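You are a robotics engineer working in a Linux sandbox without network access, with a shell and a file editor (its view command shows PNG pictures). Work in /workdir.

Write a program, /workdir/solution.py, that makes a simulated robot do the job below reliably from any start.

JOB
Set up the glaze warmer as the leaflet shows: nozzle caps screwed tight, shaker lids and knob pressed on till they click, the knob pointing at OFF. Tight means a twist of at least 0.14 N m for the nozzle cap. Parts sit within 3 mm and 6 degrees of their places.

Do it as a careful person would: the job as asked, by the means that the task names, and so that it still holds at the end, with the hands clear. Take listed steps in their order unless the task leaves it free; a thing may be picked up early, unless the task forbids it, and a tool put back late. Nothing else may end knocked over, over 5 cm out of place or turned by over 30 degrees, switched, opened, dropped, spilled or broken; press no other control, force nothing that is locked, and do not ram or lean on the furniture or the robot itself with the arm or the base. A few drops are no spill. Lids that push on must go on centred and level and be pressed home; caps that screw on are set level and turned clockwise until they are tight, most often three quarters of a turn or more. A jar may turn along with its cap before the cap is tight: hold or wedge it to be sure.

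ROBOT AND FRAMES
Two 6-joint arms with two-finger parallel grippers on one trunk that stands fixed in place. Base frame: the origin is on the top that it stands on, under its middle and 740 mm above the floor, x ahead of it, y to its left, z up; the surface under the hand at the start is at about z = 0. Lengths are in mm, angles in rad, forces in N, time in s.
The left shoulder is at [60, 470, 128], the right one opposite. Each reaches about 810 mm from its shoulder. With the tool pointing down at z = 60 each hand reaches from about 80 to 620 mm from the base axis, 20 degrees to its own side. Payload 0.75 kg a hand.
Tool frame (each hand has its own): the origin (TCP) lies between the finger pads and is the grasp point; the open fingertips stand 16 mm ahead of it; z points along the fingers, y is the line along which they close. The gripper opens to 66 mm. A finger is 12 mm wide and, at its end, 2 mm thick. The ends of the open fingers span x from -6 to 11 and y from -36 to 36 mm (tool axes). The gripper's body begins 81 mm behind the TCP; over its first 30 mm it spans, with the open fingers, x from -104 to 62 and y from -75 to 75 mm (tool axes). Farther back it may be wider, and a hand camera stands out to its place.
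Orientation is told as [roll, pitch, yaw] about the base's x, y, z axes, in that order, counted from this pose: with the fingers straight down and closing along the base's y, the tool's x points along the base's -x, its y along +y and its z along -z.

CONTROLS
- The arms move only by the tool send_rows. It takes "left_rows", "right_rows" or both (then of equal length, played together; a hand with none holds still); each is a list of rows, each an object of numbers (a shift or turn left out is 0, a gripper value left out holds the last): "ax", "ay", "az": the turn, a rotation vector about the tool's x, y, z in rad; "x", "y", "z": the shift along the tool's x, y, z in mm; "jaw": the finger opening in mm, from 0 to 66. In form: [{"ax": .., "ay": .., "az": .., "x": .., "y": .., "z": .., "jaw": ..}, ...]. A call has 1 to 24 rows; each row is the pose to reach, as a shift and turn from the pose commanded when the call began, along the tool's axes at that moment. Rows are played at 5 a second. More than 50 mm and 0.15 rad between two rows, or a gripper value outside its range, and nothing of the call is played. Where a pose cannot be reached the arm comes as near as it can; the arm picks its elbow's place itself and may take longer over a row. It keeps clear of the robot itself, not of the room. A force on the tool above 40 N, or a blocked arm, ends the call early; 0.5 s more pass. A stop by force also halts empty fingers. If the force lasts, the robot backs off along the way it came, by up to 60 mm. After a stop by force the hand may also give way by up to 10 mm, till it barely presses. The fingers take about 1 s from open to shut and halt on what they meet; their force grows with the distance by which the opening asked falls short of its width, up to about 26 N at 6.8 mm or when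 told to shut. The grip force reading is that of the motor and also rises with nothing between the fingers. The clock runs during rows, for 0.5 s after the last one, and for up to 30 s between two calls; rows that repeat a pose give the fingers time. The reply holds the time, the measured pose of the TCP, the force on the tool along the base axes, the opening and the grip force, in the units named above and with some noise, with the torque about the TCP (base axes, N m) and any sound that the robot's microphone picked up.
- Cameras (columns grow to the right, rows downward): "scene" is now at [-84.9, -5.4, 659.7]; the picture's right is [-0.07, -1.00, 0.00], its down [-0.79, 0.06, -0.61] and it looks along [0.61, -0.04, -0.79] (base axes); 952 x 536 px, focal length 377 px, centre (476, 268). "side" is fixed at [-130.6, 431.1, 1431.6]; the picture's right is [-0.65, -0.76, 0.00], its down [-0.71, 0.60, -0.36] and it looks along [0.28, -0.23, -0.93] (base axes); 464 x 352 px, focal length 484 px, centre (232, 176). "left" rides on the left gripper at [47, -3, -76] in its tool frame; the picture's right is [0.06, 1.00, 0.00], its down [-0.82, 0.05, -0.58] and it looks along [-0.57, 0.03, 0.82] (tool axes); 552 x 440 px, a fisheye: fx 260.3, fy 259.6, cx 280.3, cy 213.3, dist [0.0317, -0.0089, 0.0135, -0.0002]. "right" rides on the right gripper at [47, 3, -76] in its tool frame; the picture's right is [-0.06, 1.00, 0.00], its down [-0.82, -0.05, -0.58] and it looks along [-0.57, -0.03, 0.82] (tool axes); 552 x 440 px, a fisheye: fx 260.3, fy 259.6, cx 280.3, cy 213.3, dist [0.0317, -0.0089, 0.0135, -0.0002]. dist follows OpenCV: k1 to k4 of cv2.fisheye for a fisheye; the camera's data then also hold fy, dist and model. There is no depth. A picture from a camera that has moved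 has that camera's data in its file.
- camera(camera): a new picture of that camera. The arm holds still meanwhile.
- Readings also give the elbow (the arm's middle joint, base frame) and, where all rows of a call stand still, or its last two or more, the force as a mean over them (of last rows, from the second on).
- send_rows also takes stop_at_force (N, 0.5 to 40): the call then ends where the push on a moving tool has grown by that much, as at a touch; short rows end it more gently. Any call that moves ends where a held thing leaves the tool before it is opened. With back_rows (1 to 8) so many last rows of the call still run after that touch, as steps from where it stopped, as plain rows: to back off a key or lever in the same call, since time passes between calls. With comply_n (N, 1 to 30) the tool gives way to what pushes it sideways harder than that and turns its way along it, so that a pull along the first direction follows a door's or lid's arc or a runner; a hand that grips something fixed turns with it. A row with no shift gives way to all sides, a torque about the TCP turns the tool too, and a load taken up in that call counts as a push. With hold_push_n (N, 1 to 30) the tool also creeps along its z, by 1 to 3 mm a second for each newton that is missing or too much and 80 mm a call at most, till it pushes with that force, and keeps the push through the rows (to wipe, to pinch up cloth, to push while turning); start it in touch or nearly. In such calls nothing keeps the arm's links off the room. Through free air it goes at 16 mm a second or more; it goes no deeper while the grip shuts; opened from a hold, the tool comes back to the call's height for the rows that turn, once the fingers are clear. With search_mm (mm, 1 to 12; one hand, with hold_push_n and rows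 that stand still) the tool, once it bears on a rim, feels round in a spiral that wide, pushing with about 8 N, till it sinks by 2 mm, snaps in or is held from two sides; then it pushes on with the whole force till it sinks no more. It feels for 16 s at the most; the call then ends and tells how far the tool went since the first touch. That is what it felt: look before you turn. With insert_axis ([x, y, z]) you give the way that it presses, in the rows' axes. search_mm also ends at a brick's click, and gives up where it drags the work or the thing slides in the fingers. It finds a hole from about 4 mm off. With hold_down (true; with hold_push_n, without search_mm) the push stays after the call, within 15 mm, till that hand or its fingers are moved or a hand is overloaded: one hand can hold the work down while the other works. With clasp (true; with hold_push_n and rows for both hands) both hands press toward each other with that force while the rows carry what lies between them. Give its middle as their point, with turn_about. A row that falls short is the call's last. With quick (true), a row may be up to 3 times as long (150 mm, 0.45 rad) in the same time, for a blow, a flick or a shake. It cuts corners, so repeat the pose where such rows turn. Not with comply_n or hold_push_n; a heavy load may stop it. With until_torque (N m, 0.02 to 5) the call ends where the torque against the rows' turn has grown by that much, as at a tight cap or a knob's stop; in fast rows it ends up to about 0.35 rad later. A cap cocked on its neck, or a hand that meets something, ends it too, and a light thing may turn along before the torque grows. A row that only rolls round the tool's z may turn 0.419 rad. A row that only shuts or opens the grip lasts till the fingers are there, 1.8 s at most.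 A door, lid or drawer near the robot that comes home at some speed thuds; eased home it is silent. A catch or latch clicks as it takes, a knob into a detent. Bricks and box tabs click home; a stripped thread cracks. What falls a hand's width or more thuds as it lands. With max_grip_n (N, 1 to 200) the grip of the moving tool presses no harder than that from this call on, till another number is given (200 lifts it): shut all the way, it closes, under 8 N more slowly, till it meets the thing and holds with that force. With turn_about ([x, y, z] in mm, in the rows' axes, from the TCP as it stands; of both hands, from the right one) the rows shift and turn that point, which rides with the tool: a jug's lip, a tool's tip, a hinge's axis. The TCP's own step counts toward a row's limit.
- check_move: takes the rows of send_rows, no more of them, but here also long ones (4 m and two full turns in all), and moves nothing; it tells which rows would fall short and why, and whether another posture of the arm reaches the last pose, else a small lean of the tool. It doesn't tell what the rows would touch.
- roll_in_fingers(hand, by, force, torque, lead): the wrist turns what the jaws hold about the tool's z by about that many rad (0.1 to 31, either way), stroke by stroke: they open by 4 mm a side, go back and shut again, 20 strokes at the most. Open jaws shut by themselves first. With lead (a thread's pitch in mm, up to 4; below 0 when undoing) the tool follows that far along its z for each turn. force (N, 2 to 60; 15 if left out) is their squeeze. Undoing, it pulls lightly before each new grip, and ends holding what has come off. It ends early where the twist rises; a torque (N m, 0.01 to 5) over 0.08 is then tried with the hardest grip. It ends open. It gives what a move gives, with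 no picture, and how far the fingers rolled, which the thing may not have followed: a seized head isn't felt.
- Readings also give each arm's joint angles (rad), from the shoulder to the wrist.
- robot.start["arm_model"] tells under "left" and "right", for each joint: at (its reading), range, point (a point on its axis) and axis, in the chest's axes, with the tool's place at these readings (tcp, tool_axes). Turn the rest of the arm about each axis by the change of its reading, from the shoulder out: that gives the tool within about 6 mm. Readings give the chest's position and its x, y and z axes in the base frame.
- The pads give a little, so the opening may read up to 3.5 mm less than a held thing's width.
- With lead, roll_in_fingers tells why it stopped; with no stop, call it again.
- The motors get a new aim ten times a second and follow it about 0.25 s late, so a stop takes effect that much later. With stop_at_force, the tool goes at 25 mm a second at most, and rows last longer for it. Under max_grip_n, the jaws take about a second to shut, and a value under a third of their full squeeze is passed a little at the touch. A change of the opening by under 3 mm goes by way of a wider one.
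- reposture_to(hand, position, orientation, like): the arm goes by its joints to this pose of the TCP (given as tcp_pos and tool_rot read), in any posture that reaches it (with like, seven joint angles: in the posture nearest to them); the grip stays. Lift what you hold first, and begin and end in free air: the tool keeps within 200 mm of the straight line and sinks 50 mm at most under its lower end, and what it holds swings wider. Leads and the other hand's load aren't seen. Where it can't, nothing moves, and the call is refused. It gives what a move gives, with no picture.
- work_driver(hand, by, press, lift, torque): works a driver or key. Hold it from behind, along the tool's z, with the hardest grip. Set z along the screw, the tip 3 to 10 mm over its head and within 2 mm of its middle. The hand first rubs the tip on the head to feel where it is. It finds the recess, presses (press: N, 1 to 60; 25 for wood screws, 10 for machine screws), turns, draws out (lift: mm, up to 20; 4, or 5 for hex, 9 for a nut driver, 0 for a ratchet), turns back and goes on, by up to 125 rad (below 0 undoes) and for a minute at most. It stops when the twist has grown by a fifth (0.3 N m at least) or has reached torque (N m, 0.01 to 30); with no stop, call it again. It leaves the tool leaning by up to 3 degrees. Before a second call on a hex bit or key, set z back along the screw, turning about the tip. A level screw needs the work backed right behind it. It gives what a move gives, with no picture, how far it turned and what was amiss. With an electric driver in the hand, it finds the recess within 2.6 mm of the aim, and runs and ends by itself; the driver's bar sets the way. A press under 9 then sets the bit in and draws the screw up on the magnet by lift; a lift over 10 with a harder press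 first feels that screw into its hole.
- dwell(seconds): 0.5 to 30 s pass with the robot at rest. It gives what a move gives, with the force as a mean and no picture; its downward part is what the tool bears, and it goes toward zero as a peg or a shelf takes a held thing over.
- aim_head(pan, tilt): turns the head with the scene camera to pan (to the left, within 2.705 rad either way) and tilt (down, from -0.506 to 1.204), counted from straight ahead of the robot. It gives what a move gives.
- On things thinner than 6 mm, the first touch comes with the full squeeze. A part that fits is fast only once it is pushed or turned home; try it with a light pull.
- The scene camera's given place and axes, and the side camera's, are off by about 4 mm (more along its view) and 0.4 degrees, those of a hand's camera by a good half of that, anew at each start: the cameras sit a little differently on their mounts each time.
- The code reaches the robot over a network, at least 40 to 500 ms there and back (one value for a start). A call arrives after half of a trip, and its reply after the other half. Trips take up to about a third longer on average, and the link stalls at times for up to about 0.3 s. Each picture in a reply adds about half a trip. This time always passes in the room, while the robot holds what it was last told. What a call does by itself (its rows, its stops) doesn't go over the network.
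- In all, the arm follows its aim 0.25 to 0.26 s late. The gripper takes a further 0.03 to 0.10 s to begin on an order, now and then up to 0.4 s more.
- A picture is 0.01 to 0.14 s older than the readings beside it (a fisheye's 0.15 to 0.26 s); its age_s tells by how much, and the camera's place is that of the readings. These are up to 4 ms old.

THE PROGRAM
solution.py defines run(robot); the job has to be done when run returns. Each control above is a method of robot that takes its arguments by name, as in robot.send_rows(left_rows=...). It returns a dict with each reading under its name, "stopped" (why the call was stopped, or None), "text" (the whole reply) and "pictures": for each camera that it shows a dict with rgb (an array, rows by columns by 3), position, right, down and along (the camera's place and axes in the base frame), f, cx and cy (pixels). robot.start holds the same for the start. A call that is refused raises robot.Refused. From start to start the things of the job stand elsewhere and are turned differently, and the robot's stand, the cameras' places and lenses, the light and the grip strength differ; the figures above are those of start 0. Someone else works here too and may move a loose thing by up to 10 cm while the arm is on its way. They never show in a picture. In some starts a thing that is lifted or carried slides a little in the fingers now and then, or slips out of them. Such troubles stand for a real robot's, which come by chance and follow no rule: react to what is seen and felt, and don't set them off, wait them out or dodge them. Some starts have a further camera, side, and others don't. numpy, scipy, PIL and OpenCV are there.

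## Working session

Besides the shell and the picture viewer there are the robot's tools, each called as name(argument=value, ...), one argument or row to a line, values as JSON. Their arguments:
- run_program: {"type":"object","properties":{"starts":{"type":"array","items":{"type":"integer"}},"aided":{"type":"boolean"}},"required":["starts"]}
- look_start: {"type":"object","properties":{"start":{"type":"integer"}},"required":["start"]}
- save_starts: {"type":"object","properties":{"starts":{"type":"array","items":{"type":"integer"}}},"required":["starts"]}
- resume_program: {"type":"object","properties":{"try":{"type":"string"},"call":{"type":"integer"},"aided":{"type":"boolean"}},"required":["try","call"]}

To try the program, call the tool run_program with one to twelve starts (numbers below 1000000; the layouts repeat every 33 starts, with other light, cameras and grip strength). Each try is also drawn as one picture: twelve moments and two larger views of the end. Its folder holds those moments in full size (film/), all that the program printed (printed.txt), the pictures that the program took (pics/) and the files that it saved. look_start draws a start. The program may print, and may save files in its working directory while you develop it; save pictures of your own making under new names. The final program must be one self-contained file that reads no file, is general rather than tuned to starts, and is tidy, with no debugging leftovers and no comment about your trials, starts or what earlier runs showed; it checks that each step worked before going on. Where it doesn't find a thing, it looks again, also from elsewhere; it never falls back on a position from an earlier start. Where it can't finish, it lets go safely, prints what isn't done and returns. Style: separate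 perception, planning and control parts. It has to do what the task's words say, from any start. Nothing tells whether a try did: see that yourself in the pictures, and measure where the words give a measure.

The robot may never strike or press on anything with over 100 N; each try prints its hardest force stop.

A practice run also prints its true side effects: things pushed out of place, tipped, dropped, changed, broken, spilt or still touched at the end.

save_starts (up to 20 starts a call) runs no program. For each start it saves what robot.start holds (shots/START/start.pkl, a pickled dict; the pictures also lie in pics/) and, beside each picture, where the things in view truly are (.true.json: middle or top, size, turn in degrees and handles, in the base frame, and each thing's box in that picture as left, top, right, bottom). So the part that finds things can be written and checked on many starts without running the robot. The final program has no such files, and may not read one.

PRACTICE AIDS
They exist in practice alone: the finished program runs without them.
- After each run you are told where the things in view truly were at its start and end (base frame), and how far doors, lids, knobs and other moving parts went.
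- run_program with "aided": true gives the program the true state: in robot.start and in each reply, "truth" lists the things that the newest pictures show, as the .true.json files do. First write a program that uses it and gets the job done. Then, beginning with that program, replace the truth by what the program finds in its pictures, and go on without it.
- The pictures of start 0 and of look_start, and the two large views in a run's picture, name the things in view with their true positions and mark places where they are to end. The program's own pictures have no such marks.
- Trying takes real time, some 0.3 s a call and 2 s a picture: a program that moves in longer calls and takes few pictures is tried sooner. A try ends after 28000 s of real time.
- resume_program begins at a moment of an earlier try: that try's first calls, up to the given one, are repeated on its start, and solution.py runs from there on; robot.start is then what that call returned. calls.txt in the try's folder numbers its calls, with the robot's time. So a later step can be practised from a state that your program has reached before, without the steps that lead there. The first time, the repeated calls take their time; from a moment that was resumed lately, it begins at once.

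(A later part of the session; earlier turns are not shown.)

```bash
cd /workdir && ls src dev && md5sum solution.py && diff -r /tmp/src_018 src
```

```text
dev:
ba1.py
ba2.py
ba3.pkl
ba3.py
ba4.pkl
ba4.py
boxcam.py
cachew.py
capholds.py
capyaw.py
casts.py
colours.py
confirms.py
det.py
drift.py
drops.py
ed.py
exp.py
exp005.py
extremes.py
fing.py
gmm.py
hold.py
hook.py
hosts.py
joints.py
lib.py
lint.py
make.py
mock.py
mont.py
noway.py
pecks.py
plans.py
plans2.py
pshapes.py
starts.txt
state.py
stray.py
supports.py
surv.py
t.py
truth.py
turns.py
view.py
why.py
why2.py
worlds
zoom.py

src:
a_geometry.py
b_colours.py
b_models.py
c_picture.py
d_world.py
e_search.py
f_eyes.py
g_plan.py
h_control.py
i_job.py
5aa4b6207c9994f6b2044352844a31b8  solution.py
diff -r /tmp/src_018/b_models.py src/b_models.py
98a99
>     by_neck = grips((0, 0, 112), 24, (0, 24, 66), LEANS[3:7], 14)
101c102
<                 grips=[replace(grip, face=18) for grip in choices], flat_topped=True)
---
>                 grips=[replace(grip, face=18) for grip in choices] + by_neck, flat_topped=True)
diff -r /tmp/src_018/c_picture.py src/c_picture.py
21a22,30
> def rough_cast(offsets):
>     """The colour cast under which the table top and the board both show best, from the pixels' offsets to each."""
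>     steps = np.linspace(-0.2, 0.2, 21)
>     casts = lattice([0], steps, steps)
>     counts = [cv2.GaussianBlur(np.histogram2d(*offset[:, 1:].T, np.r_[steps - 0.01, 0.21])[0], (0, 0), 1).ravel()
>               for offset in offsets]
>     return casts[(np.log(np.add(counts, 1)).sum(0) - 0.5 * (length(casts) / 0.1) ** 2).argmax()]
> 
> 
27,29c36,38
<     offsets = np.vstack([tones[::4, ::4].reshape(-1, 3) - known for known in GROUND_TONES])
<     offsets = offsets[abs(offsets[:, 0]) < 0.7]
<     cast_ = np.zeros(3)
---
>     pixels = tones[::4, ::4].reshape(-1, 3)
>     offsets = [pixels[abs(pixels[:, 0] - known[0]) < 0.7] - known for known in GROUND_TONES]
>     cast_, offsets = rough_cast(offsets), np.vstack(offsets)
diff -r /tmp/src_018/h_control.py src/h_control.py
10a11,14
> class OutOfReach(Setback):
>     """The arm has stopped short of a pose, as near to it as it can get."""
> 
> 
154c158
<             raise Setback(trouble)
---
>             raise Setback(trouble) if reply["stopped"] else OutOfReach(trouble)
diff -r /tmp/src_018/i_job.py src/i_job.py
99a100
>         """Grips a part, even if the arm stops just short of the planned pose, as it may next to its own foot."""
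103,104c104,111
<         self.slide(self.locate(part) @ grip.pose @ pose(position=-0.5 * Z), speed=20)
<         self.steer(self.locate(part) @ grip.pose, PINCH, 1.4, tries=3)
---
>         try:
>             self.slide(self.locate(part) @ grip.pose @ pose(position=-0.5 * Z), speed=20)
>             self.steer(self.locate(part) @ grip.pose, PINCH, 1.4, tries=3)
>         except OutOfReach:
>             miss = carry(self.locate(part) @ grip.pose, PINCH) - carry(self.hand.tool, PINCH)
>             #D note('PRINT short', miss @ self.hand.tool[:3, :3])
>             if length(miss) > 4.5:
>                 raise
```

```bash
cd /workdir && cat src/b_models.py && cat dev/exp.py && cat dev/make.py
```

```text
DOWN = np.diag([-1.0, 1.0, -1.0])       # the tool's axes with the fingers straight down
PINCH = np.array([3.7, 0.0, 11.0])      # where the fingertips hold a part, in the tool's frame
TOWARD_CAMERA = unit([43, 0, -87])      # from there to the hand's camera
FULL_GAP, EMPTY_GAP = 66.0, 1.5
FISHEYE_CIRCLE = 280                    # the usable radius of a hand's picture, in pixels
GRIPPER_ROW = 405                       # below this row a hand's picture shows only the gripper
EDGE_SLOPE = 0.05                       # the relative change per pixel that makes a fair edge


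@dataclass(eq=False)
class Grip:
    """A way to hold a part: the tool's pose in the part's frame, the width held, a penalty, and the breadth
    of the flat `face` under each pad.  Fingers that come at such a face askew need `spare` width."""
    pose: np.ndarray
    width: float
    cost: float = 0.0
    face: float = 0.0
    spare: float = 0.0


def grips(point, width, headings, tilts, cost=0.0):
    """Grips that pinch a part at `point`, from above and leaning to either side (degrees)."""
    rotations = [turn(Z * angle * DEG) @ turn(Y * tilt * DEG) @ DOWN
                 for angle in headings for tilt in sorted({*tilts, *np.negative(tilts)})]
    return [Grip(pose(rotation, point - rotation @ PINCH), width, cost) for rotation in rotations]


def side_on(choices, penalty, blind=20 * DEG):
    """The grips, with a penalty on those in which the hand's camera sees the part end-on."""
    return [replace(grip, cost=grip.cost + penalty * (grip.pose[2, :3] @ TOWARD_CAMERA > np.cos(blind)))
            for grip in choices]


@dataclass(eq=False)
class Kind:
    """A sort of thing.  Its frame has the origin under its middle and z up as it is mounted."""
    name: str
    solids: list
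    colour: int
    bounds: list                    # rounded boxes that enclose it: x0, x1, y0, y1, z0, z1, corner radius
    folds: int = 1                  # how many turns about z leave it as it is; ROUND for all
    rests: tuple = ((0, 0),)        # how it can lie on a level top: tilt and spin in degrees
    grips: list = field(default_factory=list)
    squat: bool = False             # whether it falls back onto its foot when let go at a slant
    flat_topped: bool = False       # whether it can stand on its head

    def __post_init__(self):
        self.bounds = np.array(self.bounds, float)
        self.rests = [turn(Y * tilt * DEG) @ turn(Z * spin * DEG) for tilt, spin in self.rests]
        self.spins = np.array([pose(turn(Z * 2 * np.pi * k / self.folds)) for k in range(self.folds)])
        corners = np.vstack([solid.corners for solid in self.solids])
        self.centre = (corners.min(0) + corners.max(0)) / 2
        self.radius = length(corners - self.centre).max()
        self.shell = corners[ConvexHull(corners).vertices]
        edges = np.vstack([solid.points for solid in self.solids])
        self.outside = np.r_[farthest_apart(self.shell, 32), farthest_apart(edges, 72)]


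def nearest_spin(kind, place, like):
    """Among the poses that leave a thing just as `place` does, the one nearest to `like`."""
    relative = place[:3, :3].T @ like[:3, :3]
    spin = np.arctan2(relative[1, 0] - relative[0, 1], relative[0, 0] + relative[1, 1])
    return place @ pose(about(2, spin if kind.folds == ROUND else spin - wrapped(spin, 2 * np.pi / kind.folds)))


ROUND = 24
LEANS = (0, 15, 30, 45, 60, 75, 90, 110, 130)

INSERT = Kind(
    "water insert",
    [lathe([(0, 0, PAN), (4, 0, PAN, 107.5, 34), *arc(3, 59.6, 1, 0, 180, PAN, 107.5, 34), (0, 4, PAN, 107.5, 34),
            (0, 4, PAN)], steps=2, pitch=4.1),
     *[lathe([(1.5, 59.6, PAN, 15.9, 0), *arc(0, 84.5, 1.5, 0, 90, PAN, 15.9, 0)], (0, y, 0), 2)
       for y in (-36.2, 36.2)]],
    PAN, [(-111.5, 111.5, -38, 38, 0, 52, 0),
          (-111.5, 111.5, 35.5, 38, 0, 61, 0), (-111.5, 111.5, -38, -35.5, 0, 61, 0),
          (-111.5, -109, -38, 38, 0, 61, 0), (109, 111.5, -38, 38, 0, 61, 0),
          (-17.5, 17.5, 34.5, 38, 0, 86, 0), (-17.5, 17.5, -38, -34.5, 0, 86, 0)], folds=2,
    grips=grips((0, 36.2, 72), 4, (0, 180), (0, 12, 24)))

WELLS = (-74.8, -15, 44.9)
PLATE = Kind(
    "well plate",
    [blocks([(1, -107.4, 107.4, -33.2, 33.2, 0, 3.8), (0, 85.7, 91.7, -3, 3, 0, 3.8)]
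            + [(0, x - 21.7, x + 21.7, -21.7, 21.7, 0, 3.8) for x in WELLS]
            + [(1, x - 2.5, x + 2.5, -17.5, 17.5, 0, 22) for x in (-45, 15)], BLACK, 4.1)],
    BLACK, [(-108, 108, -34, 34, 0, 4, 0), (-48, -42, -18, 18, 0, 22, 0), (12, 18, -18, 18, 0, 22, 0)],
    grips=grips((15, 0, 14), 5, (90, 270), (0, 12, 24)) + grips((-45, 0, 14), 5, (90, 270), (0, 12, 24), 2))


def bottle(name, colour):
    profile = [(0, 0, colour), (9.6, 0, colour, 11.4, 11.4), (9.6, 83.5, WHITE, 11.4, 11.4),
               (9.6, 92, WHITE, 11.4, 11.4), (11, 99, WHITE, 8.2, 8.2), (15, 103, WHITE), (15.8, 106, WHITE),
               (11.9, 106, WHITE), *arc(10.6, 116.7, 1.3, 0, 180, WHITE), (9.3, 114.6, colour), (0, 114.6, colour)]
    choices = side_on(grips((0, 0, 84), 42, (0,), LEANS[:3]) + grips((0, 0, 68), 42, (0,), LEANS[2:]), 2)
    for height, tilts, cost in ((42, LEANS[4:], 0), (25, LEANS[4:], 4), (11, LEANS[6:], 8)):
        choices += grips((0, 0, height), 42, (0,), tilts, cost)
    by_neck = grips((0, 0, 112), 24, (0, 24, 66), LEANS[3:7], 14)
    return Kind(f"{name} bottle", [lathe(profile, steps=5)], colour,
                [(-21, 21, -21, 21, 0, 102, 9), (-13, 13, -13, 13, 0, 118, 13)], folds=4, rests=((0, 0), (90, 0)),
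                grips=[replace(grip, face=18) for grip in choices] + by_neck, flat_topped=True)


def shaker(name, colour):
    profile = [(0, 0, colour), (19.95, 0, colour), (19.95, 44.5, WHITE), (19.95, 51.7, WHITE), (17.9, 51.7, WHITE),
               *arc(16.9, 59, 1, 0, 180, WHITE), (15.9, 54, colour), (0, 54, colour)]
    end_to_end = [Grip(turned_about(grip.pose, np.pi / 2 * X, 30 * Z), grip.width, 16, face=36)
                  for grip in grips(30 * Z, 60, (0, 180), (0,))]
    return Kind(f"{name} shaker", [lathe(profile)], colour, [(-20, 20, -20, 20, 0, 60, 20)], folds=ROUND,
                rests=((0, 0), (90, 0)), grips=side_on(grips((0, 0, 36), 40, (0,), LEANS), 2) + end_to_end,
                flat_topped=True)


BOTTLES = [bottle("chocolate", BROWN), bottle("strawberry", PINK), bottle("pandan", GREEN)]
SHAKERS = [shaker("red", RED), shaker("yellow", YELLOW), shaker("blue", BLUE)]

CAP_GRIP = (0, 0, 10), 32.6
CAP = Kind(
    "nozzle cap",
    [lathe([(r, z, WHITE) for r, z in
            ((0, 14), (13.5, 14), (13.5, 0), (16.2, 0), (15.9, 15.8), (6, 16.1), (2, 42), (0, 42))])],
    WHITE, [(-16.5, 16.5, -16.5, 16.5, 0, 17, 16.5), (-5, 5, -5, 5, 0, 42, 5)], folds=ROUND,
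    rests=((0, 0), (90, 0), (117, 0)), grips=grips(*CAP_GRIP, (0,), LEANS + (7,)), squat=True)

LID = Kind(
    "shaker lid",
    [lathe([(r, z, STEEL) for r, z in ((0, 0), (21.5, 0), (21.5, 13.1), (16.5, 16), (0, 16))], steps=8)],
    STEEL, [(-21.5, 21.5, -21.5, 21.5, 0, 16, 21.5)], folds=ROUND,
    grips=grips((0, 0, 8), 43, (0,), LEANS[:4]), squat=True)
# The lid's top has one hole in the middle and two rings of holes round it.
LID_TOP, HOLE_PITCH = 16.0, 6.0

THERMOMETER = Kind(
    "thermometer",
    [lathe([(r, z, STEEL) for r, z in
            ((0, 0), (1.2, 0), (2.4, 12), (2.4, 42), (7, 42), (7, 66.5), (16.2, 66.5), (16.2, 77), (0, 77))], steps=6)],
    STEEL, [(-16.5, 16.5, -16.5, 16.5, 66, 77, 16.5), (-7, 7, -7, 7, 42, 66, 7), (-3, 3, -3, 3, 0, 42, 3)],
    folds=ROUND, rests=((77.3, 0),), grips=side_on(grips((0, 0, 71.5), 33, (0,), LEANS + (38,)), 6, 35 * DEG)
    + grips((0, 0, 52), 14, (0,), LEANS[3:], 12) + grips((0, 0, 34), 5, (0,), LEANS[4:], 18), flat_topped=True)

KNOB = Kind(
    "heat knob",
    [lathe([(0, 0, BLACK), (16, 0, BLACK), (16, 5.2, BLACK), (0, 5.2, BLACK)]),
     hull([(x, y, z) for x, y in ((-15.2, -6), (-15.2, 6), (9.2, -6), (9.2, 6), (18.4, 0)) for z in (5.2, 21)], BLACK),
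     patch(1.5, 16, -1.7, 1.7, 21.2, WHITE)],
    BLACK, [(-16, 16, -16, 16, 0, 6, 16), (-15, 19, -6.5, 6.5, 0, 21, 3)], rests=((0, 0), (121, 90), (121, -90)),
    grips=grips((0, 0, 15), 12.4, (0, 180), LEANS[:6])
    + grips((0.5, 0, 6), 33.5, (55, 72, 90, 108, 125, -55, -72, -90, -108, -125), LEANS[4:] + (150,), 2),
    squat=True)

PRESSED = (LID, KNOB)

BOARD_TOP, DECK_TOP, WARMER_TOP = 12.0, 44.0, 92.0
RINGS = [(-53.2, y, DECK_TOP) for y in (98.2, 38.2, -21.8)]
SHAFT = (-44.1, -92, DECK_TOP)
# For parts that the warmer holds closely: where the foot sits, the height of the top, and the play of that.
BERTHS = {PLATE: ((42.1, 0, 86), 4, (2.5, 3.5, 0.6)),
          **{kind: (ring, 60, (0.9, 0.9, 0.6)) for kind, ring in zip(SHAKERS, RINGS)}}

WARMER = Kind(
    "warmer",
    [blocks([(1, -89.6, 89.6, -134, 134, BOARD_TOP, DECK_TOP), (1, -5.2, 89.6, -134, 134, BOARD_TOP, WARMER_TOP - 0.3),
             (0, 3.2, 81, -113.4, 113.4, 34, WARMER_TOP - 0.3)], CREAM, 4),
     *[lathe([(24.6, 0, kind.colour), (24.6, 11, kind.colour), (20.7, 11, kind.colour), (20.7, 0, kind.colour)], place)
       for place, kind in zip(RINGS, SHAKERS)],
     *[Solid([[(-5.4, y + 15, 80.3), (-5.4, y - 15, 80.3), (-5.4, y - 15, 87.5), (-5.4, y + 15, 87.5)]], kind.colour)
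       for y, kind in zip((75, 15, -45), BOTTLES)],
     patch(-85.9, -9.5, -126.5, -57, DECK_TOP + 0.3, BLACK),
     lathe([(7.9, 0, STEEL), (7.9, 1.6, STEEL), (2.4, 1.6, STEEL), (2.4, 12.2, STEEL), (0, 12.2, STEEL)], SHAFT, 4),
     lathe([(10, 0, WOOD, 144.7, 409.6), (10, BOARD_TOP, WOOD, 144.7, 409.6), (0, BOARD_TOP, WOOD)],
           (50, 0, 0), 3, 7.3),
     lathe([(12, BOARD_TOP, WOOD), (12, 58, WOOD), (3.5, 58, BLACK), (0, 58, BLACK)], (170, -330, 0), 5)],
    CREAM, [(-105, 205, -420, 420, 0, BOARD_TOP, 10), (20, 70, 190, 380, 0, 20, 0),
            (-90, 90, -135, 135, 0, DECK_TOP, 0), (-6, 90, -135, 135, 0, WARMER_TOP, 0),
            (158, 182, -342, -318, 0, 58, 12), (-47, -41, -95, -89, 0, 56, 3),
            *[(x - 24.5, x + 24.5, y - 24.5, y + 24.5, 0, z + 11, 24.5) for x, y, z in RINGS]])
GROUND_BOXES = 4

LEAFLET = Kind(
    "leaflet", [hull([(x, y, z) for y in (-211, 211) for x, z in ((0, 0), (0, 304), (2, 0), (2, 304))], UNKNOWN, 6.1)],
    UNKNOWN, [(0, 160, -212, 212, 0, 305, 0)])
LEAFLET_POSE = pose(turn(Y * 0.5), (219, 0, 0))

# The table top, the wall to the left of the warmer and the wall behind it, in the warmer's frame.
TABLE_TOP = patch(-700, 420, -1200, 625, 0, TABLE, 500)
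ROOM_BOUNDS = np.array([(-2e3, 2e3, -2e3, 2e3, -500, 0, 0), (-2e3, 2e3, 617, 2e3, 0, 2e3, 0),
                        (415, 2e3, -2e3, 2e3, 0, 2e3, 0)])

# The finger on the tool's +y side, with y counted from its pad, as two convex pieces.
FINGER = [np.array([(8.6, 0, 16.5), (-1.2, 0, 16.5), (8.6, 2.2, 16.5), (-1.2, 2.2, 16.5),
                    (-27.5, 7.3, -55), (-21, 23, -55), (19, 23.3, -34), (19, 5, -34)]),
          np.array([(x, y, z) for y in (6, 25.5)
                    for x, z in ((20, -36), (28, -47), (29, -55), (21, -82), (-17, -82), (-17, -55))])]
FINGER_SOLIDS = [hull(points, BLACK, 6) for points in FINGER]
# Pieces of a finger's silhouette in its hand's camera, each with the finger on its right.
FINGER_LINES = np.array([[(14.7, 14.8, -13.4), (9.4, 3.9, 12.6)], [(6.2, 0, 16.6), (1.2, 0, 16.6)],
                         [(-3.3, 0.6, 10.8), (-25, 6.6, -48.2)]])
# Boxes round the rest of the gripper in the tool's frame: rail, camera, bracket and motor.
GRIPPER_BOXES = [(-32, 32, -75, 75, -125, -81), (33, 62, -17, 17, -110, -66), (-104, -30, -30, 30, -150, -88),
                 (-40, 40, -42, 42, -215, -120)]
# Upright cylinders round the arms' feet and the head's mast: x, y, radius and height.
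ROBOT_POSTS = [(60, 470, 110, 22), (60, -470, 110, 22), (60, 470, 75, 160), (60, -470, 75, 160),
               (-80, 470, 95, 75), (-80, -470, 95, 75), (0, 0, 52, 45), (-10, 0, 28, 140), (-40, 0, 30, 280)]
MAST = (-45, 0, 45, 720)
# Balls (x, y, z and radius, each also mirrored in y) by which the robot keeps a gripper off its own arm's
# foot: on a finger, with y counted from its pad, on the gripper's body, and round the waist's axis.
FINGER_BALLS = np.array([(3, 1, 1, 9), (-21, 20, -36, 3), (19, 19, -43, 6), (1, 2, -31, 17)])
BODY_BALLS = np.array([(-2, 51, -88, 27), (-49, 14, -101, 20), (50, 0, -80, 12)])
FOOT_BALLS = np.array([(-12, 60, 64, 54), (63, 29, 61, 51), (48, 46, 59, 53), (-33, 46, 56, 64)])


class Chain:
    """The kinematics of one arm: waist, shoulder, elbow, forearm roll, wrist pitch and wrist roll."""
    UPPER, CRANK, FORE, HAND = 305.85, 0.19595, 300.0, 199.74
    LOW = np.array([-2.9, -1.7, 0.45, -2.6, 0.25, -2.94])
    HIGH = np.array([2.9, 1.2, 2.9, 2.6, 2.16, 2.94])

    def __init__(self, shoulder):
        self.shoulder = np.asarray(shoulder, float)
        self.sense = -np.sign(self.shoulder[1])

    def links(self, joints):
        """The tool's pose, the joints' axes, and a point on each axis."""
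        waist, shoulder, elbow, roll, pitch, wrist = np.moveaxis(joints, -1, 0)
        base = about(2, self.sense * waist)
        forearm = base @ about(1, shoulder + elbow) @ about(2, self.sense * roll)
        tool = forearm @ about(1, pitch) @ about(2, self.sense * wrist)
        middle = self.shoulder + self.UPPER * (base @ about(1, shoulder + self.CRANK))[..., 2]
        end = middle + self.FORE * forearm[..., 2]
        axes = [self.sense * base[..., 2], base[..., 1], base[..., 1],
                self.sense * forearm[..., 2], forearm[..., 1], self.sense * tool[..., 2]]
        start = np.broadcast_to(self.shoulder, end.shape)
        return (pose(tool, end + self.HAND * tool[..., 2]), np.stack(axes, -2),
                np.stack([start, start, middle, end, end, end], -2))

    def forward(self, joints):
        return self.links(joints)[0]

    def jacobian(self, joints, point=None):
        """The twist about `point` (or the tool's origin) per radian of each joint."""
        tool, axes, places = self.links(joints)
        return np.c_[axes, cross(axes, (tool[:3, 3] if point is None else point) - places)].T

    def solve(self, tools):
        """Joint angles for tool poses.  Out of reach, the elbow's angle falls below its range."""
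        reach = tools[..., :3, 3] - self.HAND * tools[..., :3, 2] - self.shoulder
        span = length(reach)
        waist = np.arctan2(reach[..., 1], reach[..., 0])
        bend = np.arccos(np.clip((span ** 2 - self.UPPER ** 2 - self.FORE ** 2) / (2 * self.UPPER * self.FORE), -1, 1))
        lean = np.arccos(reach[..., 2] / span) \
            - np.arctan2(self.FORE * np.sin(bend), self.UPPER + self.FORE * np.cos(bend))
        rest = np.swapaxes(about(2, waist) @ about(1, lean + bend), -1, -2) @ tools[..., :3, :3]
        beyond = np.maximum(span - self.UPPER - self.FORE, 0) / 100
        return np.stack([self.sense * waist, lean - self.CRANK, bend + self.CRANK - beyond,
                         self.sense * np.arctan2(rest[..., 1, 2], rest[..., 0, 2]),
                         np.arccos(np.clip(rest[..., 2, 2], -1, 1)),
                         self.sense * np.arctan2(rest[..., 2, 1], -rest[..., 2, 0])], axis=-1)

    def slack(self, joints):
        """How far the joints are from their nearest limit; negative beyond it."""
        return np.minimum(joints - self.LOW, self.HIGH - joints).min(-1)
def wanted(seat): return True
def _run(J):
    W=J.world
    for w in J.workers.values(): J.persist(w.unfold,2)
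    J.persist(J.survey,2)
    part=min(W.standing(),key=lambda p:min(length((p.centre-h.chain.shoulder)[:2]) for h in W.hands)-p.kind.radius*.3)
    seat=next(s for s in J.seats if s.kind is part.kind)
    if seat.host.kind is PLATE: seat.host=Thing(PLATE,W.warmer.pose@pose(about(2,-np.pi/2),(42.1,0,86)))
    def step():
        seat.tries+=1; J.put_down_loads(keep=seat.kind); t=J.fetch(J.find(seat.kind),seat); w=J.workers[t.hand]; w.bring(t,seat.depth+25); w.look(); print('GOT',seat.label,'try',seat.tries,'support %.2f'%part.support)
    J.persist(step,9)
Job.run=_run
import glob,re,sys,pickle,json,os
s=''.join(open(f).read() for f in sorted(glob.glob('/workdir/src/*.py')))
if sys.argv[1:]:
    if not os.path.exists('/workdir/dev/starts.txt'): open('/workdir/dev/starts.txt','w').write(repr({tuple(pickle.load(open(f'/workdir/shots/{k}/start.pkl','rb'))['left_tcp_pos']):k for k in range(40)}))
    s=s.replace('#D ','')+'\nSTARTS='+open('/workdir/dev/starts.txt').read()+open('/workdir/dev/hook.py').read()+open('/workdir/dev/exp.py').read()
else: s=re.sub(r'(?m)^ *#D .*\n','',s)
open('/workdir/solution.py','w').write(s); compile(s,'solution.py','exec'); print(len(s.split('\n')),'lines')
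```

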